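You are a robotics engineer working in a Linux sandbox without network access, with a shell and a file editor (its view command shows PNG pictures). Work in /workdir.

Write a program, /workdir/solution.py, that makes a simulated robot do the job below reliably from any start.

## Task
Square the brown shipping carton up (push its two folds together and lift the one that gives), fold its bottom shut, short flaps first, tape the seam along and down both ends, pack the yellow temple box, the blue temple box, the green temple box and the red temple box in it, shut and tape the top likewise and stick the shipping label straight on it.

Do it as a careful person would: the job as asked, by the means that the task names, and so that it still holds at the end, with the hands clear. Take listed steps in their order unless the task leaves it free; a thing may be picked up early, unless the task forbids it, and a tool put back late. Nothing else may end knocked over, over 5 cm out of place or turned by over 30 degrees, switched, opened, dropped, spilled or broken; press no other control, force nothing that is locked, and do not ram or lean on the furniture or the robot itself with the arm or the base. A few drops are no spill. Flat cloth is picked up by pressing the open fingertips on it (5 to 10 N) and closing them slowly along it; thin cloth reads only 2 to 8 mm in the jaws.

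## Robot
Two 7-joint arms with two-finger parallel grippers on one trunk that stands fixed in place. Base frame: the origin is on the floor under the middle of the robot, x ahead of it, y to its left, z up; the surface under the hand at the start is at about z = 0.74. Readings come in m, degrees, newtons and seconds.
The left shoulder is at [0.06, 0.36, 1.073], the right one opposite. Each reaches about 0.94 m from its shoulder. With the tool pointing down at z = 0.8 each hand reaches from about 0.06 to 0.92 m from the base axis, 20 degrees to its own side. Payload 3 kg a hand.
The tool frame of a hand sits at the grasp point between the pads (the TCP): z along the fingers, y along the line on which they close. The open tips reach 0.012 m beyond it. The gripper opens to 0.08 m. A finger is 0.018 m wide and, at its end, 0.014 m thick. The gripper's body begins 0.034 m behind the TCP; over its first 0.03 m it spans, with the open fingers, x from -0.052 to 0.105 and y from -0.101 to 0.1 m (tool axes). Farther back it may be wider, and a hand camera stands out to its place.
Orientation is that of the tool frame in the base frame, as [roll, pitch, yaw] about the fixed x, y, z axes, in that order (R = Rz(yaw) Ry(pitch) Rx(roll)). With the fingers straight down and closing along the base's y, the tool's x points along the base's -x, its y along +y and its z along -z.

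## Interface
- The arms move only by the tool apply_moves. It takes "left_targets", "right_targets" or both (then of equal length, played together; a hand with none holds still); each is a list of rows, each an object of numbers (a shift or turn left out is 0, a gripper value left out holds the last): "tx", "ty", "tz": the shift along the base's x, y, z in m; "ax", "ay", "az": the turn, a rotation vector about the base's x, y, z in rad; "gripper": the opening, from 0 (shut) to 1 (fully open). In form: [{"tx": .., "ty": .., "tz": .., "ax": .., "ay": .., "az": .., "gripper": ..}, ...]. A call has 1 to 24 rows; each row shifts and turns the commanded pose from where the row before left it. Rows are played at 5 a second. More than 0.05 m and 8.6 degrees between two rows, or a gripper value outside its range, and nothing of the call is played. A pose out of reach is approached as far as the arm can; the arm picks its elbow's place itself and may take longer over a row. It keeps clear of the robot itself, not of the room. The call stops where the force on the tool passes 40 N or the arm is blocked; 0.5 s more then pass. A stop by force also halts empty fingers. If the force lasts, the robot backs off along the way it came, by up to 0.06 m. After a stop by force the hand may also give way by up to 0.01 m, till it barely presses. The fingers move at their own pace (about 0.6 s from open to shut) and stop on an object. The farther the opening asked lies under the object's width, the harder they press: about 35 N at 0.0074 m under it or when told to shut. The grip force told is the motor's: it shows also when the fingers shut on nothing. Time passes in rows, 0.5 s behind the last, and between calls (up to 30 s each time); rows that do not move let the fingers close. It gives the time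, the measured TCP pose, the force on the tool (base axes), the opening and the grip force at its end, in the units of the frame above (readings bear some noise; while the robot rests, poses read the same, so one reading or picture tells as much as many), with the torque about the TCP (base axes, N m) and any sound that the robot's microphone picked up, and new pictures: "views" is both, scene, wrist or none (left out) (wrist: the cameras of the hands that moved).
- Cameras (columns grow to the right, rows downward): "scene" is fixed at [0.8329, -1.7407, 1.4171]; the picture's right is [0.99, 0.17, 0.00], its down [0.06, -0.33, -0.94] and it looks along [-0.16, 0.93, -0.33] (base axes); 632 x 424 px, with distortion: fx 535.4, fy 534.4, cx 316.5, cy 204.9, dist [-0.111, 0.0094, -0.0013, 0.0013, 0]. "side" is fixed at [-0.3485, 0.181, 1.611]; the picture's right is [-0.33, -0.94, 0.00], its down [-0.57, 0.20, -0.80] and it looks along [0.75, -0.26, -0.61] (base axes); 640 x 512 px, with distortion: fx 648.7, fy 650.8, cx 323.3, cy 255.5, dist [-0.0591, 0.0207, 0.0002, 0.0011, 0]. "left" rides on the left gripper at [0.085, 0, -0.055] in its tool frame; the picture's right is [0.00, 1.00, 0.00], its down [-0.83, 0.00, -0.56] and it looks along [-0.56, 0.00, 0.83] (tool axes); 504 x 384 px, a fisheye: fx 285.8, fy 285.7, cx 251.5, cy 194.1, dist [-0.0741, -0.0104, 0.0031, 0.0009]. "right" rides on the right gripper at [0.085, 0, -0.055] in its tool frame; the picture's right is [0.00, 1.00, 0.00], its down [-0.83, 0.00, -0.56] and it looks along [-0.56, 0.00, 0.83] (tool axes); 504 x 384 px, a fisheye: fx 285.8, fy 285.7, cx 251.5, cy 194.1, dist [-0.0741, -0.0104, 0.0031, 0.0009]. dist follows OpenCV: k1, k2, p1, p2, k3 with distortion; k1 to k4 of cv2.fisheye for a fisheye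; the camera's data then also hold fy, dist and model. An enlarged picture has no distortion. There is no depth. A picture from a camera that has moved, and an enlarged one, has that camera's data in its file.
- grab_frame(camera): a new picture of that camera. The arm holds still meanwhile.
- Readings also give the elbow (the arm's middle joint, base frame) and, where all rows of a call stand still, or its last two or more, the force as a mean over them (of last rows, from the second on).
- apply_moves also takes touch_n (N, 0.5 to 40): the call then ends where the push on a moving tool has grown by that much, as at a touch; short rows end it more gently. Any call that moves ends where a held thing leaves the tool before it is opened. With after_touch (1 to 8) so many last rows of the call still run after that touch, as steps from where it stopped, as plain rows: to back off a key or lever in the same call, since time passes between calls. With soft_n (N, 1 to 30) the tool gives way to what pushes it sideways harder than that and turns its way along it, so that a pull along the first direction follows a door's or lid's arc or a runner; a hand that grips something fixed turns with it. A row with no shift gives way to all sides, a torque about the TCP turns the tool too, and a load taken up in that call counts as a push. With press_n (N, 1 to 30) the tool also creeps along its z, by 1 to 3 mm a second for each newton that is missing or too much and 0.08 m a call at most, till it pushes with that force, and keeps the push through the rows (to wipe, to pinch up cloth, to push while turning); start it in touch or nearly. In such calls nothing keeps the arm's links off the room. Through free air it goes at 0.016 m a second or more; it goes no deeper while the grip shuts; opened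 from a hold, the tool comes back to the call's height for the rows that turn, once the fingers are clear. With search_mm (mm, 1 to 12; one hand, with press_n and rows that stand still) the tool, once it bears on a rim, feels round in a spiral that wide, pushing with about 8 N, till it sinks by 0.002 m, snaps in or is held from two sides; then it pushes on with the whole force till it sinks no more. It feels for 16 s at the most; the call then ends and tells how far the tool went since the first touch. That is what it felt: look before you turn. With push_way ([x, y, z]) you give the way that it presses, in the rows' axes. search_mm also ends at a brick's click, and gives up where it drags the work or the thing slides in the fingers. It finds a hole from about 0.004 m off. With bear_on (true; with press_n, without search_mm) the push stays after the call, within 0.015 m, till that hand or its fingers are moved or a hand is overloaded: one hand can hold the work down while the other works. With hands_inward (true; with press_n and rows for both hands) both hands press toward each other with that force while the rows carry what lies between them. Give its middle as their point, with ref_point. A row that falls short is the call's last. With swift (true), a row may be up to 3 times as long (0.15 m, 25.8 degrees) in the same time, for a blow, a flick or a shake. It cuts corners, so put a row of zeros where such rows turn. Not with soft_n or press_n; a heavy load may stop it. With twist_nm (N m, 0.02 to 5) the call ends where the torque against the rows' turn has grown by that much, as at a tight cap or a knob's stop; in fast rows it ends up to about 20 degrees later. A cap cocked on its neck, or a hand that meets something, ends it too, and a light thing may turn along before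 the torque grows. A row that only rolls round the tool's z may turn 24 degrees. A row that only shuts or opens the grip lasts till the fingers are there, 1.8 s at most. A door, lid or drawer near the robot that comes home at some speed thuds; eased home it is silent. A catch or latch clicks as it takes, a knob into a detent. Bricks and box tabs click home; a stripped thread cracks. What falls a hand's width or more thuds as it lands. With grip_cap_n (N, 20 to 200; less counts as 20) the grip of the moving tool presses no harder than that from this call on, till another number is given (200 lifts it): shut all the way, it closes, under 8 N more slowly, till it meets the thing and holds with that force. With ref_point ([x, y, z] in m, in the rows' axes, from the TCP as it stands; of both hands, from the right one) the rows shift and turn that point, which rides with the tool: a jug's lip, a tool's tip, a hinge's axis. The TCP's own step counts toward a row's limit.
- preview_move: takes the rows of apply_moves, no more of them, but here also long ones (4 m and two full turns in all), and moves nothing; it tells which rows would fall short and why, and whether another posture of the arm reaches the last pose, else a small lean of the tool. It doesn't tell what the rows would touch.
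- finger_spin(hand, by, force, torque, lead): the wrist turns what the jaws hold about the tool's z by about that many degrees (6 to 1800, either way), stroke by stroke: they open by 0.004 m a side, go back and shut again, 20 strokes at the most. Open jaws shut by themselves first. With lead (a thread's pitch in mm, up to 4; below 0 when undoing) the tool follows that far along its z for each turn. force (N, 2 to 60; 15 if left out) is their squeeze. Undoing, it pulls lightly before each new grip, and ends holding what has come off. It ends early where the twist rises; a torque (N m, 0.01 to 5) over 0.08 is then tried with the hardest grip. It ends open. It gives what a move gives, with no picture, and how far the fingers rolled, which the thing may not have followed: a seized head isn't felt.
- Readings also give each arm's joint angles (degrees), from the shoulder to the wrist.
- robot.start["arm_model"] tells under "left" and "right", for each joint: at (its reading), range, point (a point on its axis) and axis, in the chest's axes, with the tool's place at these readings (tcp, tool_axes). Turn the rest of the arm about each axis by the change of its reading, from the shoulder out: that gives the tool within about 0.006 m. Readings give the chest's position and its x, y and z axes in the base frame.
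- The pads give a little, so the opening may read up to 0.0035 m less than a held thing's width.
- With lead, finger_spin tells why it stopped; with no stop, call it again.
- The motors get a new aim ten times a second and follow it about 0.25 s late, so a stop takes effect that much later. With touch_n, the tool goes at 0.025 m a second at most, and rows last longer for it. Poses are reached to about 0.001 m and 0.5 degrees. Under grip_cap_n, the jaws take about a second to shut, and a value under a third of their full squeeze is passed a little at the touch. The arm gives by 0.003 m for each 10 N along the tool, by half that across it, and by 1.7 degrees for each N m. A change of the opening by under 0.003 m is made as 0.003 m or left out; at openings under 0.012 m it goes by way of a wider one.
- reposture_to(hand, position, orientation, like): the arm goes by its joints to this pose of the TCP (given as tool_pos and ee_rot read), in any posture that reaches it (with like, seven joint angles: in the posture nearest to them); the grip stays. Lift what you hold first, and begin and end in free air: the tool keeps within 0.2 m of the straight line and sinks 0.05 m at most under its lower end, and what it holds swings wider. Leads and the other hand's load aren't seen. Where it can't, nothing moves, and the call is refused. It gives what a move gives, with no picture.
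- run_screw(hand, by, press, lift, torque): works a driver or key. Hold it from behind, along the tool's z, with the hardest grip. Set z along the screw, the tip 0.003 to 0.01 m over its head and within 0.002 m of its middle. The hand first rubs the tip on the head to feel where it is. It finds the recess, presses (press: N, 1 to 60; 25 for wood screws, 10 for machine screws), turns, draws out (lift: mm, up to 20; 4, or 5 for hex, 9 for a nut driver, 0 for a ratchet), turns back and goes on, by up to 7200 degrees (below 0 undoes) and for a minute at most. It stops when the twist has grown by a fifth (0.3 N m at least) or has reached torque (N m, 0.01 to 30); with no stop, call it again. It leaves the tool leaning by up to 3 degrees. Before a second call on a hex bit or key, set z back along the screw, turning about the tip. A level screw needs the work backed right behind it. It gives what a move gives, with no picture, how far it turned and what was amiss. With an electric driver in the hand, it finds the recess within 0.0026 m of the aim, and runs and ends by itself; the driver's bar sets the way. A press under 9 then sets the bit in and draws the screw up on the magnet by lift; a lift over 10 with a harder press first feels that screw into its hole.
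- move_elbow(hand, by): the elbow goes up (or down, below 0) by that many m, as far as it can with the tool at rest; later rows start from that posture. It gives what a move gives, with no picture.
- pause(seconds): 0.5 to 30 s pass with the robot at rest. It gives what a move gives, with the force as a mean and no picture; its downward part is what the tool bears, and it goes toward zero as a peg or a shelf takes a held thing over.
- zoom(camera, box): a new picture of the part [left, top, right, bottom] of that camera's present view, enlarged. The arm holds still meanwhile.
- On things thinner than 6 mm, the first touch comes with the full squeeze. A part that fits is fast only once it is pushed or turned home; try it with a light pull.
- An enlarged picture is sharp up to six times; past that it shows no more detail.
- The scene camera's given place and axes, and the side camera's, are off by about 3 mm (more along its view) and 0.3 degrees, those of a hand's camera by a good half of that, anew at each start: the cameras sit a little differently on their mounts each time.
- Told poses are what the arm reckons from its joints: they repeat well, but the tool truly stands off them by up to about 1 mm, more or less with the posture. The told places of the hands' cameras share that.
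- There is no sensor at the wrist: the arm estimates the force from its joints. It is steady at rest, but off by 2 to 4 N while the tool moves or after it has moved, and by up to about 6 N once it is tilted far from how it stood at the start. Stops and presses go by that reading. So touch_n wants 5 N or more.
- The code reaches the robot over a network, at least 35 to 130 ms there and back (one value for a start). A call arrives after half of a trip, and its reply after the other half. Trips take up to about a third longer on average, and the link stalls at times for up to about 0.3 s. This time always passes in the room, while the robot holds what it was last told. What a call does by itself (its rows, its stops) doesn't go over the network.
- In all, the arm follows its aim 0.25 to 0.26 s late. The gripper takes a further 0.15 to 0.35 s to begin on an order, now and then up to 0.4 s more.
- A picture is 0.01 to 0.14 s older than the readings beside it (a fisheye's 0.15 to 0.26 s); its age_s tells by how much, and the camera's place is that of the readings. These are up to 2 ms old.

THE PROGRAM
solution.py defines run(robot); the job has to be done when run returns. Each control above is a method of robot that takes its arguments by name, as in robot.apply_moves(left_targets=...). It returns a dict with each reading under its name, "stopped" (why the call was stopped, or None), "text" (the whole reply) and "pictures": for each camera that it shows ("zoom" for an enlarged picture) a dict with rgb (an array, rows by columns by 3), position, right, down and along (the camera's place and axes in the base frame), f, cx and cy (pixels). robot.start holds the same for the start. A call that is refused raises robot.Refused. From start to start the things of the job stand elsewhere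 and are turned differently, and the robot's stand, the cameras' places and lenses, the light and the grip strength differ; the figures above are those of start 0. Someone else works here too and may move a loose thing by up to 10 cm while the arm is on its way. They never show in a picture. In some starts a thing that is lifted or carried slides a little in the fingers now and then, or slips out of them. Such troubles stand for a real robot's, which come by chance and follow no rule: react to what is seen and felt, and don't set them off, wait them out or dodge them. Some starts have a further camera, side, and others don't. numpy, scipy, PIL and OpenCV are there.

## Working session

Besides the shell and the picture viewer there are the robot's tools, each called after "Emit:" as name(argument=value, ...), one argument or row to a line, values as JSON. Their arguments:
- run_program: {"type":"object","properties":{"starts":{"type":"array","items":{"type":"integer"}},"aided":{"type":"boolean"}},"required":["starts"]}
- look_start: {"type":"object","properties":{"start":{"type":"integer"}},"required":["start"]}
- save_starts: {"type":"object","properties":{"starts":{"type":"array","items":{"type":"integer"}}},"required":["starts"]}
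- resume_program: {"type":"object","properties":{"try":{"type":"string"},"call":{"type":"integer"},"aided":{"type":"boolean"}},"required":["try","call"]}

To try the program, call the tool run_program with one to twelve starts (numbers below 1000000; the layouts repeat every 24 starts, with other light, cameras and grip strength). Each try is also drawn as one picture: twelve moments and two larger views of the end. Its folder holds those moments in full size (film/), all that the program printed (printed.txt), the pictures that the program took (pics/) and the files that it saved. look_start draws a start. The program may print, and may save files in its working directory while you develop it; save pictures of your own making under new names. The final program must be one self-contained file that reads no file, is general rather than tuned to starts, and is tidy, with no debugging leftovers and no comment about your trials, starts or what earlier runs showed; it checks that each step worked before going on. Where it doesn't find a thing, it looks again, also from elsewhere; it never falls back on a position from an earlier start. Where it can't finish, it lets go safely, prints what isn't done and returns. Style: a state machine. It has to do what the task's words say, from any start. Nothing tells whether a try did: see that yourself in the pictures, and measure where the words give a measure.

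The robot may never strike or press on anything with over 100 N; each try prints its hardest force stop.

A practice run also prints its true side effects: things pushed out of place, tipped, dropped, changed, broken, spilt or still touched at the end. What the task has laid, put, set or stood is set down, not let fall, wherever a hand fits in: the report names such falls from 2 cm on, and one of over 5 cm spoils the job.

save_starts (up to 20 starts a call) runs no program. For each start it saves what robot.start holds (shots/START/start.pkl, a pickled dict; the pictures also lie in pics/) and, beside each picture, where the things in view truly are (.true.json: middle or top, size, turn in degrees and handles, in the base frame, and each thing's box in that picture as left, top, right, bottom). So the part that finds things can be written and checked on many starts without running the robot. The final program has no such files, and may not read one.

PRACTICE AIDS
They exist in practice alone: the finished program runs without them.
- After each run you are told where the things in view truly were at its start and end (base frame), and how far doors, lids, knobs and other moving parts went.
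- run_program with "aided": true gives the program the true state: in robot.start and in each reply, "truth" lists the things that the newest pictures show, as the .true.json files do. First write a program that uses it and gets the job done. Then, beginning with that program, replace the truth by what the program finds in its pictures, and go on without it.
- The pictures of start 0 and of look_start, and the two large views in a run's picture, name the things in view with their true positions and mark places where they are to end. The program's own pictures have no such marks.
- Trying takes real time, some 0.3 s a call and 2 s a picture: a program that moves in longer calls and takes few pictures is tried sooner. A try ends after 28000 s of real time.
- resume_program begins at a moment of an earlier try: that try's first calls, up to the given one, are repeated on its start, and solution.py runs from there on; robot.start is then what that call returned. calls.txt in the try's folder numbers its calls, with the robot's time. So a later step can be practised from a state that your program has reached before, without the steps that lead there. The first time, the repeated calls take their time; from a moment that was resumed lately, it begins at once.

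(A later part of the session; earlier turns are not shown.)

```bash
cd /workdir; ls; wc -l src/*.py; ls runs/048_start3 runs/048_start3/pics | head -80
```

```text
__pycache__
build.sh
dev
pics
runs
shots
solution.py
src
start0
  126 src/10_geometry.py
  136 src/20_models.py
  257 src/30_vision.py
  105 src/40_arms.py
  287 src/50_job.py
  164 src/60_tape.py
 1075 total
runs/048_start3:
calls.txt
film
film.png
fit_073_001.jpg
fit_075_002.jpg
fit_081_003.jpg
fit_083_004.jpg
fit_087_005.jpg
fit_095_006.jpg
fit_107_007.jpg
log.txt
pics
printed.txt
solution.py
st_060_fold_long_flaps.pkl
st_073_take_gun.pkl
st_087_bring_gun.pkl
st_093_tape_seam.pkl
st_109_tape_on.pkl

runs/048_start3/pics:
081_right.json
081_right.png
097_right.json
097_right.png
100_right.json
100_right.png
107_right.json
107_right.png
109_right.json
109_right.png
114_right.json
114_right.png
124_right.json
124_right.png
127_scene.json
127_scene.png
129_scene.json
129_scene.png
131_scene.json
131_scene.png
133_scene.json
133_scene.png
135_scene.json
135_scene.png
136_right.json
136_right.png
138_scene.json
138_scene.png
141_scene.json
141_scene.png
148_scene.json
148_scene.png
150_scene.json
150_scene.png
152_scene.json
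152_scene.png
153_scene.json
153_scene.png
154_zoom.json
154_zoom.png
155_side.json
155_side.png
156_zoom.json
156_zoom.png
158_scene.json
158_scene.png
```

```bash
cd /workdir; cat src/10_geometry.py src/20_models.py
```

```text
"""Erect, tape, pack, seal and label a shipping carton with two arms.

The job is a state machine (class Job). Everything is found with the hand cameras, by fitting
the outlines of simple solid models to the colours in the pictures. Units: m, degrees, N.
"""
import itertools

import cv2
import numpy as np
from scipy.spatial.transform import Rotation

TABLE_Z = 0.74
SHOULDER = {"left": np.array([0.06, 0.36, 1.073]), "right": np.array([0.06, -0.36, 1.073])}
OTHER = {"left": "right", "right": "left"}


class Trouble(Exception):
    """A step did not go as it should."""


# ---------------------------------------------------------------- geometry

X, Y, Z = EYE = np.eye(3)


def vec(*values):
    return np.array(values, float)


def unit(v):
    return v / np.linalg.norm(v)


def sin(degrees):
    return np.sin(np.radians(degrees))


def cos(degrees):
    return np.cos(np.radians(degrees))


def bearing(v):
    return np.degrees(np.arctan2(v[1], v[0]))


def wrap(angle, period=360):
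    return (angle + period / 2) % period - period / 2


def rot(axis, degrees):
    k = np.array([[0, -axis[2], axis[1]], [axis[2], 0, -axis[0]], [-axis[1], axis[0], 0]])
    return EYE + sin(degrees) * k + (1 - cos(degrees)) * k @ k


def aim(yaw, pitch=0, roll=0):
    """Tool axes: fingers down, leaning by pitch toward yaw and by roll to the left of it.
    The hand camera is on the side away from yaw."""
    return rot(Z, yaw) @ rot(Y, -pitch) @ rot(X, roll) @ np.diag([-1.0, 1.0, -1.0])


class Pose:
    """A place and an orientation. Called with local coordinates, it gives the parent's."""

    def __init__(self, p=(0, 0, 0), R=EYE):
        self.p, self.R = np.array(p, float), R

    def __call__(self, *point):
        return np.asarray(point if len(point) == 3 else point[0], float) @ self.R.T + self.p

    def __matmul__(self, inner):
        return Pose(self(inner.p), self.R @ inner.R)

    def local(self, points):
        return (np.asarray(points) - self.p) @ self.R

    def inverse(self):
        return Pose(-self.p @ self.R, self.R.T)

    def at(self, x, y, z, R=EYE, point=(0, 0, 0)):
        """The pose with the local axes R whose own `point` lies at the local place x, y, z."""
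        return self @ Pose(vec(x, y, z) - R @ point, R)

    def moved(self, shift):
        return Pose(self.p + shift, self.R)

    @property
    def yaw(self):
        return bearing(self.R[:, 0])


def on_table(x, y, yaw, height=0.0):
    return Pose((x, y, TABLE_Z + height), rot(Z, yaw))


def turn_between(a, b):
    return Rotation.from_matrix(b.R @ a.R.T).as_rotvec()


CORNERS = np.array(list(itertools.product((0, 1), repeat=3)))


class Block:
    """A cuboid from low to high in the axes of a pose."""

    def __init__(self, pose, low, high):
        self.pose, self.low, self.high = pose, np.array(low, float), np.array(high, float)

    def corners(self):
        return self.pose(self.low + CORNERS * (self.high - self.low))

    def distance(self, points):
        """Signed distance of the nearest of the points; below 0 is inside."""
        p = self.pose.local(points)
        d = np.maximum(self.low - p, p - self.high)
        return (np.linalg.norm(np.maximum(d, 0), axis=1) + np.minimum(d.max(axis=1), 0)).min()

    def skin(self, spacing=0.012):
        counts = np.ceil((self.high - self.low) / spacing).astype(int) + 1
        grid = np.array(list(itertools.product(*[np.linspace(0, 1, n) for n in counts])))
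        return self.pose(self.low + grid[((grid == 0) | (grid == 1)).any(axis=1)] * (self.high - self.low))


def cylinder(pose, x, y, radius, half):
    return pose([(x + radius * cos(a), y + radius * sin(a), z) for a in range(0, 360, 15) for z in (-half, half)])


# ---------------------------------------------------------------- models

TIP = vec(0, 0, 0.012)             # the end of the fingers, in tool axes
HEEL = vec(0.009, 0, 0.012)        # its edge on the camera's side
TOE = vec(-0.009, 0, 0.012)        # its other edge
FINGER = 0.0135                    # a fingertip's thickness
CAMERA = vec(0.085, 0, -0.055)
STROKE = 0.08


def hand_blocks(pose, opening):
    blocks = [Block(pose, (-0.03, -0.101, -0.107), (0.03, 0.101, -0.035)),
              Block(pose, (-0.052, -0.03, -0.081), (-0.03, 0.03, -0.044)),
              Block(pose, (0.03, -0.015, -0.083), (0.112, 0.015, -0.048)),
              Block(pose, (-0.045, -0.045, -0.26), (0.045, 0.045, -0.107))]
    for side in (pose, pose.at(0, 0, 0, rot(Z, 180))):
        blocks += [Block(side, (-0.009, opening / 2, -0.012), (0.009, opening / 2 + FINGER, 0.012)),
                   Block(side, (-0.009, opening / 2, -0.035), (0.009, opening / 2 + 0.026, -0.012))]
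    return blocks


def hand_skin(opening):
    return np.vstack([block.skin() for block in hand_blocks(Pose(), opening)])


def slack(hand, pose):
    """How much farther the arm could stretch toward this pose of its tool."""
    flange = pose(0, 0, -0.207) - SHOULDER[hand]
    along = flange @ pose.R[:, 2]
    return 0.70 - np.hypot(along, np.sqrt(max(flange @ flange - along ** 2, 0)) - 0.088)


def within_reach(hand, pose, margin=0.015):
    """The pose, drawn toward the shoulder as far as the arm needs it."""
    return pose.moved(unit((SHOULDER[hand] - pose.p) * (1, 1, 0)) * max(margin - slack(hand, pose), 0))


def looking_at(target, distance, R):
    """The tool pose with the axes R whose camera has the target amid its free view."""
    return Pose(target - R @ (CAMERA + distance * vec(-sin(20), 0, cos(20))), R)


def clearance(points, obstacles):
    return min(block.distance(points) for block in obstacles)


# The carton's axes: x along the seam to the right, y away from the robot, z up.
LONG, SHORT = 0.240, 0.170         # inside
WALL, FLAP, BOARD = 0.101, 0.086, 0.0035
INSET = 0.004                      # the short flaps' creases lie this far inside the long ones'


def tube(pose, shear=90, upper=(0, 0, 0, 0), lower=(0, 0, 0, 0)):
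    """The carton's boards around a pose in the middle of its walls. The flaps' angles count
    inward from straight and are listed for the near, right, far and left wall."""
    a, b = X * LONG / 2, vec(cos(shear), sin(shear), 0) * SHORT / 2
    ring = [-a - b, a - b, a + b, -a + b]
    boards = []
    for i in range(4):
        start, side = ring[i], ring[(i + 1) % 4] - ring[i]
        wall = pose.at(*start, rot(Z, bearing(side)))
        length, half = np.linalg.norm(side), WALL / 2 - INSET * (i % 2)
        boards.append(Block(wall, (0, -BOARD, -half), (length, 0, half)))
        for sign, fold in ((1, upper[i]), (-1, lower[i])):
            crease = wall.at(0, -BOARD / 2, sign * half, rot(X, 90 - sign * (90 + fold)))
            boards.append(Block(crease, (0.002, -BOARD / 2, 0), (length - 0.002, BOARD / 2, FLAP)))
    return boards


def lying_carton(pose, shear):
    """The carton on its long wall, whose middle is the pose, with the bottom flaps to the robot."""
    return tube(pose.at(SHORT / 2 * cos(shear), 0, BOARD + SHORT / 2 * sin(shear), rot(X, 90)), shear)


class Carton:
    """The standing carton: on its top flaps with the bottom up, or upright on its shut bottom."""

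    def __init__(self, pose, upright, shear=90, flaps=(0, 0, 0, 0)):
        self.pose, self.upright, self.shear, self.flaps = pose, upright, shear, np.array(flaps, float)
        self.waist = WALL / 2 + (BOARD if upright else FLAP)
        self.crease = self.waist + WALL / 2
        self.top = self.crease + BOARD / 2

    def boards(self):
        return tube(self.pose.at(0, 0, self.waist), self.shear, self.flaps, [90 * self.upright] * 4)


BOX = vec(0.116, 0.042, 0.034)
BOX_POSTURES = (BOX, BOX[[0, 2, 1]], BOX[[1, 2, 0]])
PACKING_ORDER = ("yellow", "blue", "green", "red")


def box_block(pose, size=BOX):
    return Block(pose, size * (-0.5, -0.5, 0), size * (0.5, 0.5, 1))


# The tape gun's axes: x along the handle toward the head, z up as it lies; from the handle's middle.
GUN_HEIGHT = 0.029
ROLLER, ROLLER_RADIUS = vec(0.235, -0.0325, 0), 0.012
GUN_MIDDLE = vec(0.094, 0.018, 0)
GUN_PIVOT = vec(0.16, 0.03, 0)     # it turns about this point when its handle is pushed sideways
GUN_GRIP = Pose((0.045, 0, 0.004), aim(180, -29))    # here the handle's end bears on the hand's body


def gun_shapes(pose):
    return [Block(pose, (-0.06, -0.011, -0.016), (0.065, 0.011, 0.016)).corners(),
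            cylinder(pose, 0.130, 0.027, 0.0535, 0.024)]


def gun_red_shapes(pose):
    """The rounded handle and the face of the roll's hub."""
    rounding = [(0.0619 + 0.0077 * cos(t), side * (0.0032 + 0.0077 * cos(t)), 0.0051 + 0.0077 * sin(t))
                for t in (0, 30, 60, 90) for side in (-1, 1)]
    return [pose(rounding + [(-0.06, y, z) for _, y, z in rounding]),
            cylinder(pose.at(0, 0, 0.0229), 0.1315, 0.0268, 0.0364, 0)]


def gun_blocks(pose):
    return [Block(pose, (-0.06, -0.011, -0.03), (0.08, 0.011, 0.016)),
            Block(pose, (0.075, -0.045, -0.03), (0.25, 0.081, 0.028))]


LABEL = vec(0.114, 0.076, 0.0)
FEEDER_TOP = 0.075


def feeder_blocks(label):
    """The feeder and the label on it. The label's x runs along it, away from the free end."""
    return [Block(label, (-0.035, -0.06, -FEEDER_TOP), (0.085, 0.06, 0.002)),
            Block(label, -LABEL / 2 - Z * 0.004, LABEL / 2 + Z * 0.002)]


def corners_of(blocks):
    return [block.corners() for block in blocks]
```

```bash
cd /workdir; cat src/60_tape.py; cat src/40_arms.py; cat dev/tail.py; cat build.sh
```

```text
    # ---- taping

    def see_gun(self):
        """Find the lying tape gun, from further places if need be."""
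        for yaw, pitch, distance in ((-5, 20, 0.36), (20, 15, 0.42), (-25, 25, 0.46)):
            view = looking_at(self.gun(GUN_MIDDLE), distance, aim(yaw, pitch))
            self.arms.fly(right=within_reach("right", view), jaws={"right": STROKE}, rest=1)
            found = find_gun(self.arms.shot("right"), self.gun(GUN_MIDDLE), 0.35)
            if found:
                self.gun = found
                return found
        raise Trouble("the tape gun can't be seen")

    def swing_gun(self, angle):
        """Turn the lying gun about its roll, with one finger at the end of its handle: the far
        finger of the open hand pulls (angle below 0), the shut fingers push."""
        arms, gun, pull = self.arms, self.gun, angle < 0
        farthest = gun if pull else gun.at(*GUN_PIVOT, rot(Z, angle), GUN_PIVOT)

        def touching(turn, yaw, gap=0.0):
            place = gun.at(*GUN_PIVOT, rot(Z, turn), GUN_PIVOT)(-0.046, (0.013 + gap) * np.sign(angle), 0.004)
            return Pose(place + rot(Z, yaw) @ Y * (STROKE / 2 if pull else FINGER), aim(yaw, 40))

        yaws = farthest.yaw - np.arange(20, 41, 4)
        yaw = next((y for y in yaws if slack("right", touching(max(angle, 0), y, 0.007)) > 0.006), yaws[-1])
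        start = touching(0, yaw, 0.007 if pull else 0.012)
        arms.fly(right=within_reach("right", start.moved(Z * 0.07)), jaws={"right": STROKE * pull}, rest=2)
        arms.move(right=start, step=0.015)
        arms.move(right=[touching(turn, yaw) for turn in np.linspace(0, angle, 6)], step=0.012)
        end = touching(angle, yaw, 0.008)
        arms.fly(right=[end, end.moved(Z * 0.07 - rot(Z, yaw) @ X * 0.02)], step=0.02)

    def take_gun(self):
        """Swing the gun's handle into reach, grip it behind the roll and lift it."""
        arms = self.arms

        def can_take(gun, margin):
            return (slack("right", gun @ GUN_GRIP) > margin
                    and wrap(gun.yaw - bearing(gun.p - SHOULDER["right"])) < 48 - 400 * margin)

        for _ in range(3):
            gun = self.see_gun()
            if can_take(gun, 0.003):
                break
            self.swing_gun(next((a for a in range(-6, -46, -2)
                                 if can_take(gun.at(*GUN_PIVOT, rot(Z, a), GUN_PIVOT), 0.012)), -45))
        else:
            raise Trouble("the tape gun is out of reach")
        grip = gun @ GUN_GRIP
        arms.reposture("right", grip.moved(Z * 0.09), (10, 66, -35, 65, 75, 48, 95))
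        found = find_gun(arms.shot("right"), gun(GUN_MIDDLE), 0.25)
        require(found and np.linalg.norm(found.p - gun.p) < 0.015, "the tape gun is not where it was")
        self.gun = gun = found
        grip = gun @ GUN_GRIP
        arms.move(right=[grip.moved(Z * 0.03), grip], jaws={"right": 0.05}, step=0.015)
        arms.grip(right=0)
        arms.move(right=[grip.moved(Z * 0.02), grip.moved(Z * 0.1 - gun.R[:, 0] * 0.02)], step=0.015, rest=1)
        self.see_gun_in_hand()
        return "bring_gun"

    def see_gun_in_hand(self):
        """Measure how the gun sits in the jaws: it may slide and tilt between the pads."""
        require(0.018 < self.arms.opening("right") < 0.03, "the tape gun is not in the jaws")
        shot = self.arms.shot("right")
        shot.last_row = 360
        ideal, pads = self.arms.pose("right") @ GUN_GRIP.inverse(), GUN_GRIP.p

        def seat(q):
            return ideal.at(*(pads + q[:3]), rot(Y, q[3]) @ rot(Z, q[4]), pads)

        view = View(shot, ideal(0.095, 0.015, 0.02), 0.07)
        found, score = fit([(view, view.evidence("red"))], lambda q: gun_red_shapes(seat(q)), np.zeros(5),
                           (0.007, 0.001, 0.003, 3, 1), pull=vec(0, 30, 30, 0, 30), rounds=30)
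        require(score > 0.35, "the tape gun sits badly in the jaws")
        self.grip = seat(found * (1, 0, 1, 1, 0)).inverse() @ self.arms.pose("right")

    def rolling(self, x, z, swing):
        """The right hand's pose for the gun's roller at x, z in the plane of the seam, with the
        gun's head swung to the right from straight down."""
        R = np.column_stack([vec(sin(swing), 0, -cos(swing)), vec(cos(swing), 0, sin(swing)), -Y])
        return self.carton.pose.at(x, 0, z, R, ROLLER) @ self.grip

    def carrying_gun(self):
        """Poses and postures from the gun's place to the carton's right end; the elbow swings over."""
        at = self.carton.pose.at
        return [(at(0.27, -0.04, 0.28, rot(Z, 100) @ GUN_GRIP.R), (30, 35, -55, 95, 70, 55, 95)),
                (at(0.24, -0.08, 0.33, rot(Z, 125) @ GUN_GRIP.R), (-15, 10, 0, 105, 35, 55, 85)),
                (at(0.24, -0.08, 0.33, rot(Z, 160) @ GUN_GRIP.R), (-65, 30, 60, 100, 0, 80, 70)),
                (self.rolling(0.13, 0.27, -60), (-80, 55, 80, 100, 25, 42, -30)),
                (self.rolling(0.18, 0.22, -20), (-82, 65, 88, 110, -20, 22, -30)),
                (self.rolling(0.19, 0.21, 2), (-84, 68, 90, 116, -80, 20, 10))]

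    def bring_gun(self):
        for pose, like in self.carrying_gun():
            self.arms.reposture("right", pose, like)
        return "tape_seam"

    def steadying(self, height):
        """The left hand's shut fingers on the far flap, with the arm behind the tape gun's way."""
        poses = [self.carton.pose.at(x, 0.073, self.carton.top + height, aim(-48, 30) @ rot(Z, 55), TIP)
                 for x in np.arange(-0.05, -0.111, -0.005)]
        return next((pose for pose in poses if slack("left", pose.moved(-Z * height)) > 0.018), poses[-1])

    def tape_seam(self):
        """Roll one strip up the right wall, along the seam and down the left wall."""
        arms, carton = self.arms, self.carton
        wall, top, low = LONG / 2 + BOARD + ROLLER_RADIUS, carton.top + ROLLER_RADIUS, carton.top - 0.055

        def roll(*path):
            for p in path:
                arms.move(right=self.rolling(*p), step=0.005, rest=2)
                arms.call('grab_frame', camera='scene'); rep(mm(p[:2]) + str(p[2]) + ' M' + mm(arms.now['right_moment'] @ carton.pose.R, 100) + ' ' + arms.listen().strip() + ' ' + cart(), jt=False)

        arms.move(right=self.rolling(wall + 0.03, low, 2), step=0.02, rest=1)
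        self.see_gun_in_hand()
        arms.move(right=self.rolling(wall + 0.006, low, 2), step=0.01)
        roll((wall - 0.008, low, 2), (wall - 0.008, low + 0.025, 2), (wall - 0.008, carton.top - 0.004, 2), (wall - 0.012, top - 0.006, 5), (wall - 0.03, top - 0.004, 10))
        self.see_gun_in_hand()
        roll((0.06, top - 0.004, 18))
        save(self, 'tape_on')
        return "tape_on"

    def tape_on(self):
        arms, carton = self.arms, self.carton
        wall, top, low = LONG / 2 + BOARD + ROLLER_RADIUS, carton.top + ROLLER_RADIUS, carton.top - 0.055

        def roll(*path):
            for p in path:
                arms.move(right=self.rolling(*p), step=0.005, rest=2)
                arms.call('grab_frame', camera='scene'); rep(mm(p[:2]) + str(p[2]) + ' M' + mm(arms.now['right_moment'] @ carton.pose.R, 100) + ' ' + arms.listen().strip() + ' ' + cart(), jt=False)

        aside = self.steadying(0.08).moved(carton.pose.R @ (-0.04, 0.01, 0))
        arms.move(left=arms.target["left"].moved(Z * 0.04), step=0.015)
        arms.fly(left=aside, jaws={"left": 0})
        rep('off', pic='scene')
        arms.reposture("left", aside, (-3, 56, 55, 78, -18, 57, -122))
        arms.move(left=[self.steadying(0.03), self.steadying(0.01)], step=0.015)
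        for h in (0.003, -0.002):
            arms.move(left=self.steadying(h), step=0.003, rest=2); rep(h, ['left'])
        roll((0.0, top - 0.004, 25), (-0.02, top - 0.004, 28), (-0.04, top - 0.004, 31))
        zoom_at('scene', carton.pose(-0.08, 0, 0.3), 90); zoom_at('side', carton.pose(-0.08, 0, 0.3), 120)
        roll((-0.06, top - 0.004, 35), (-0.105, top - 0.004, 45), (-0.105, top - 0.006, 55), (-0.105, top - 0.007, 65))
        save(self, 'tape_end')
        return "tape_end"

    def tape_end(self):
        arms, carton = self.arms, self.carton
        wall, top, low = LONG / 2 + BOARD + ROLLER_RADIUS, carton.top + ROLLER_RADIUS, carton.top - 0.055

        def roll(*path):
            for p in path:
                arms.move(right=self.rolling(*p), step=0.005, rest=2)
                arms.call('grab_frame', camera='scene'); rep(mm(p[:2]) + str(p[2]) + ' M' + mm(arms.now['right_moment'] @ carton.pose.R, 100) + ' ' + arms.listen().strip() + ' ' + cart(), jt=False)

        roll((-wall + 0.014, top - 0.008, 65), (-wall + 0.007, top - 0.018, 65), (-wall + 0.006, low + 0.025, 65), (-wall + 0.006, low, 65), (-wall - 0.02, low, 65))
        arms.move(left=self.steadying(0.05), step=0.02)
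        arms.fly(left=self.steadying(0.2).moved(carton.pose.R @ (-0.1, 0.03, 0)))
        for p in ((-wall - 0.06, low, 60), (-wall - 0.07, low + 0.05, 50), (-wall - 0.07, low + 0.1, 40), (-wall - 0.07, low + 0.13, 40)):
            arms.move(right=self.rolling(*p), step=0.02); print(arms.listen())
        zoom_at('scene', carton.pose(0, 0, 0.17), 90); zoom_at('side', carton.pose(-0.1, 0, 0.17), 120)
        return "x"


# ---------------------------------------------------------------- the arms

class Arms:
    """The robot's controls, by poses instead of rows."""

    def __init__(self, robot):
        self.robot, self.now, self.sounds = robot, dict(robot.start), ""
        self.target = {hand: self.pose(hand) for hand in SHOULDER}
        self.white = {hand: white_of(robot.start["pictures"][hand]) for hand in SHOULDER}

    def call(self, control, **arguments):
        try:
            reply = getattr(self.robot, control)(**arguments)
        except self.robot.Refused as refusal:
            raise Trouble(f"the robot refused {control}: {refusal}") from None
        self.now.update(reply)
        self.sounds += f" {reply.get('heard') or ''}"
        return reply

    def pose(self, hand):
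        R = Rotation.from_euler("xyz", self.now[hand + "_ee_rot"], degrees=True).as_matrix()
        return Pose(self.now[hand + "_tool_pos"], R)

    def force(self, hand):
        return np.array(self.now[hand + "_ft_force"])

    def opening(self, hand):
        return self.now[hand + "_width"]

    def joints(self, hand):
        return self.now[hand + "_joint angles"]

    def holds_board(self, hand):
        return 0.0015 < self.opening(hand) < 0.009

    def listen(self):
        """What the microphone picked up since it was last asked."""
        sounds, self.sounds = self.sounds, ""
        return sounds

    def move(self, step=0.04, turn=7.0, rest=0, jaws=None, left=None, right=None, **options):
        """Lead the hands through their poses, both in step, by at most `step` and `turn` a row.
        `jaws` gives openings to take on the way. True if a touch that was asked for ended it."""
        paths = {hand: path if isinstance(path, list) else [path]
                 for hand, path in (("left", left), ("right", right)) if path is not None}
        rows, at = {hand: [] for hand in paths}, dict(self.target)
        for i in range(max(map(len, paths.values()))):
            goals = {hand: path[min(i, len(path) - 1)] for hand, path in paths.items()}
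            legs = {hand: np.r_[goal.p - at[hand].p, turn_between(at[hand], goal)] for hand, goal in goals.items()}
            count = int(max(max(np.linalg.norm(leg[:3]) / step, np.degrees(np.linalg.norm(leg[3:])) / turn)
                            for leg in legs.values()) * 0.9999) + 1
            for hand, leg in legs.items():
                row = dict(zip(("tx", "ty", "tz", "ax", "ay", "az"), map(float, leg / count)))
                rows[hand] += [dict(row) for _ in range(count)]
            at.update(goals)
        for hand in paths:
            rows[hand] += [{"tx": 0.0} for _ in range(rest)]
            if jaws and hand in jaws:
                rows[hand][0]["gripper"] = float(np.clip(jaws[hand] / STROKE, 0, 1))
        total = len(next(iter(rows.values())))
        for first in range(0, total, 24):
            reply = self.call("apply_moves", **{f"{h}_targets": rows[h][first:first + 24] for h in rows}, **options)
            short = [line for line in reply["text"].splitlines() if "out of reach" in line]
            if reply["stopped"] or short:
                self.settle(*paths)
                if "touch_n" in options and not short and "changed" in reply["stopped"]:
                    return True
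                raise Trouble(reply["stopped"] or short[0])
        self.target = at
        return False

    def settle(self, *hands):
        """Go on from where the hands truly are."""
        self.target.update({hand: self.pose(hand) for hand in hands})

    def fly(self, **arguments):
        """A move that ends in free air."""
        self.move(**arguments)
        self.settle(*[hand for hand in SHOULDER if arguments.get(hand) is not None
                      and np.linalg.norm(self.pose(hand).p - self.target[hand].p) > 0.003])

    def grip(self, **openings):
        """Set the jaws, and wait till they are there."""
        self.call("apply_moves", **{f"{hand}_targets": [{"gripper": float(np.clip(opening / STROKE, 0, 1))}]
                                    for hand, opening in openings.items()})

    def reposture(self, hand, pose, like):
        angles = Rotation.from_matrix(pose.R).as_euler("xyz", degrees=True)
        reply = self.call("reposture_to", hand=hand, position=pose.p.tolist(), orientation=angles.tolist(),
                          like=[float(angle) for angle in like])
        self.settle(hand)
        if reply["stopped"]:
            raise Trouble(reply["stopped"])
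        self.target[hand] = pose

    def shot(self, hand):
        picture = self.call("grab_frame", camera=hand)["pictures"][hand]
        other = self.pose(OTHER[hand])
        hiding = [Block(b.pose, b.low - 0.008, b.high + 0.008).corners()
                  for b in hand_blocks(other, self.opening(OTHER[hand]))]
        joints = (other(0, 0, -0.2), np.array(self.now[OTHER[hand] + "_elbow"]))
        hiding.append(np.vstack([joint + (CORNERS - 0.5) * 0.17 for joint in joints]))
        return Shot(picture, self.white[hand], hiding)




# ======== DEV ========
import pickle, os, glob, time, traceback, sys
np.set_printoptions(precision=3, suppress=True, linewidth=200)
_fit = fit; LOG = []
def fit(sights, model, *a, **k):
    r = _fit(sights, model, *a, **k); ims = []
    for v, w in sights:
        im = np.dstack([w * 100 + 128] * 3).astype(np.uint8); im[~v.shown] = (90, 60, 60)
        cs, _ = cv2.findContours(v.outline(model(r[0])), cv2.RETR_LIST, cv2.CHAIN_APPROX_NONE); cv2.drawContours(im, cs, -1, (0, 0, 255), 1)
        cv2.putText(im, f'{r[1]:.2f}', (5, 25), 0, 0.8, (0, 255, 255), 2); ims.append(im)
    LOG.append(r[1]); cv2.imwrite(f'fit_{D.n:03d}_{len(LOG):03d}.jpg', np.hstack(ims)); return r
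class D: n = 0; truth = {}; job = None
class Proxy:
    def __init__(s, r): s._r = r; s.start = r.start; s.Refused = r.Refused
    def __getattr__(s, k):
        def f(**a):
            r = getattr(s._r, k)(**a); D.n += 1
            for t in r.get('truth') or []: D.truth[t['name'].replace('brown shipping ', '')] = dict(t, n=D.n)
            D.log.write(f"{D.n} {k} t={r.get('t')} " + ' '.join(f"{h[0]}{mm(r[h + '_tool_pos'])} F{mm(r[h + '_ft_force'], 1)} w{r[h + '_width'] * 1000:.1f} q{mm(r[h + '_joint angles'], 1)}" for h in SHOULDER if h + '_width' in r and (h + '_targets' in a or a.get('hand') == h)) + f" {r.get('heard') or ''} {r.get('stopped') or ''}\n"); D.log.flush()
            return r
        return f
def mm(x, k=1000): return '[' + ' '.join(f'{a * k:.0f}' for a in x) + ']'
def joints():
    o = ''
    for n, t in sorted(D.truth.items()):
        if 'now' in t and abs(t['now']) > 1.5 and 'back wall' not in n and 'right wall' not in n and t['n'] >= D.n - 2:
            w = n.split()[1:]; o += {'back': 'K'}.get(w[0], w[0][0].upper()) + w[1][0] + f"{t['now']:.0f} "
    return o
def rep(tag='', hands=('left', 'right'), pic=None, jt=True):
    j = D.job; a = j.arms
    if pic: a.call('grab_frame', camera=pic)
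    K = j.carton.pose if j.carton else j.flat
    print(' ', D.n, tag, joints() if jt else '', ' '.join(f"{h[0]}{mm(K.local(a.pose(h).p))} F{mm(a.force(h) @ K.R, 1)} w{a.opening(h) * 1000:.0f} e{np.linalg.norm(a.pose(h).p - a.target[h].p) * 1000:.0f}" for h in hands), flush=True)
_see = Job.see_carton
def see(s, *a, **k):
    old = s.carton
    try: return _see(s, *a, **k)
    finally:
        c = s.carton; o = f"  {D.n} see d{mm(old.pose.local(c.pose.p)[:2])} y{c.pose.yaw:.1f} sh{c.shear:.0f} fl{mm(c.flaps, 1)} s{LOG[-1]:.2f}"
        t = D.truth.get('carton')
        if t and t['n'] >= D.n - 2:
            b = vec(cos(c.shear), sin(c.shear), 0) * SHORT / 2 + Y * BOARD / 2; p = c.pose.local(t['centre'])
            o += f" err{mm((p - b * np.sign(p[1]))[:2])} {wrap(t['yaw'] - c.pose.yaw, 180):.1f} " + joints()
        print(o, flush=True)
Job.see_carton = see
_seel = Job.see_lying
def seel(s, *a, **k):
    old = s.flat
    try: return _seel(s, *a, **k)
    finally:
        t = D.truth.get('carton'); print(f"  {D.n} lying d{mm(old.local(s.flat.p)[:2])} sh{s.shear:.0f} s{LOG[-1]:.2f}", f"err{mm(s.flat.local(t['centre'])[:2])} {t['yaw'] - s.flat.yaw:.1f} " + joints() if t else '', flush=True)
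Job.see_lying = seel
def dev_job(robot):
    D.log = open('log.txt', 'w'); robot = Proxy(robot); state = 'survey'
    if RESUME:
        D.n, state, d, ad = pickle.load(open(RESUME, 'rb'))
        def thaw(x):
            if isinstance(x, tuple) and len(x) == 3 and isinstance(x[0], str) and x[0] == 'obj':
                o = object.__new__(globals()[x[1]]); o.__dict__.update(thaw(x[2])); return o
            return {k: thaw(v) for k, v in x.items()} if isinstance(x, dict) else [thaw(v) for v in x] if isinstance(x, list) else x
        robot.start = dict(robot.start, pictures={h: {'rgb': np.ones((384, 504, 3))} for h in SHOULDER})
        job = Job(robot); job.__dict__.update(thaw(d)); now = job.arms.now; job.arms.__dict__.update(thaw(ad)); job.arms.now.update(now)
    else: job = Job(robot)
    for h in SHOULDER:
        if np.linalg.norm(job.arms.pose(h).p - job.arms.target[h].p) > 0.02: job.arms.settle(h)
    D.job = job; return job, START or state
def save(job, state):
    def freeze(x):
        if isinstance(x, (Pose, Block, Carton)): return ('obj', type(x).__name__, freeze(x.__dict__))
        return {k: freeze(v) for k, v in x.items() if k not in ('pictures', 'truth')} if isinstance(x, dict) else [freeze(v) for v in x] if isinstance(x, list) else x
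    pickle.dump((D.n, state, freeze({k: v for k, v in job.__dict__.items() if k != 'arms'}), freeze({k: v for k, v in job.arms.__dict__.items() if k != 'robot'})), open(f'st_{D.n:03d}_{state}.pkl', 'wb'))
def run(robot):
    job, state = dev_job(robot); t0 = time.time(); first = True
    while state and hasattr(job, state) and (first or state != STOP):
        save(job, state); print(D.n, state, f"t={job.arms.now['t']:.0f} real={time.time() - t0:.0f}", flush=True); first = False
        try: state = getattr(job, state)()
        except Trouble as e:
            print(D.n, 'TROUBLE', str(e)[:300], [f'{f.name}:{f.lineno}' for f in traceback.extract_tb(sys.exc_info()[2])[1:]]); rep(); return
    save(job, state); print(D.n, 'end', state, f"real={time.time() - t0:.0f}")
def zoom_at(cam, P, half=60):
    sys.path.insert(0,'/workdir/dev'); import lib0
    a=D.job.arms; pic=a.call('grab_frame',camera=cam)['pictures'][cam] if cam not in D.__dict__ else getattr(D,cam); setattr(D,cam,pic) if cam in('scene','side') else None
    u,v=lib0.project(pic,P)[0]; H,W=pic['rgb'].shape[:2]; hv=half*H/W
    u=np.clip(u,half,W-half); v=np.clip(v,hv,H-hv); a.call('zoom',camera=cam,box=[int(u-half),int(v-hv),int(u+half),int(v+hv)])
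_sg = Job.see_gun
def sg(s):
    g = _sg(s); t = D.truth.get('red tape gun'); h = s.gun_home
    print(f"  {D.n} gun y{g.yaw:.0f} moved{mm(g(GUN_MIDDLE) - h(GUN_MIDDLE))} slack{slack('right', g @ GUN_GRIP) * 1000:.0f} s{LOG[-1]:.2f}", f"err{mm(g.local(t['handles'][0]))} {t['yaw'] - g.yaw:.0f}" if t and t['n'] >= D.n - 1 else '', flush=True); return g
Job.see_gun = sg
_sh = Job.see_gun_in_hand
def sh(s):
    try: _sh(s)
    finally:
        g = s.arms.pose('right') @ s.grip.inverse(); t = D.truth.get('red tape gun')
        print(f"  {D.n} inhand d{mm(s.grip.p - GUN_GRIP.p)} piv{np.degrees(turn_between(GUN_GRIP, s.grip)[1]):.1f} s{LOG[-1]:.2f} w{s.arms.opening('right') * 1000:.1f} grip{s.arms.now['right_gripper_force']:.0f}", f"err h{mm(g.local(t['handles'][0]))} c{mm(g.local(t['centre']) - GUN_MIDDLE)}" if t and t['n'] >= D.n - 1 else '', flush=True)
Job.see_gun_in_hand = sh
def cart():
    c = D.job.carton; t = D.truth.get('carton')
    if not t or t['n'] < D.n - 2: return ''
    b = Y * (SHORT + BOARD) / 2; p = c.pose.local(t['centre'])
    return f"cart{mm((p - b * np.sign(p[1]))[:2])} {wrap(t['yaw'] - c.pose.yaw, 180):.1f}"
#!/bin/bash
# build.sh [resume_try call] ; env STOP, START ; FINAL=1 for the clean file
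cd /workdir; cat src/[1-9]*.py > solution.py
if [ -z "$FINAL" ]; then
  cat dev/tail.py >> solution.py
  R=""; if [ -n "$1" ]; then R=$(ls /workdir/runs/$1*/st_$(printf %03d $2)_*.pkl | tail -1); fi
  echo "RESUME='$R'; STOP='$STOP'; START='$START'" >> solution.py; echo "resume=$R"
  [ -f dev/exp.py ] && cat dev/exp.py >> solution.py
fi
python3 -m py_compile solution.py && wc -l solution.py
```

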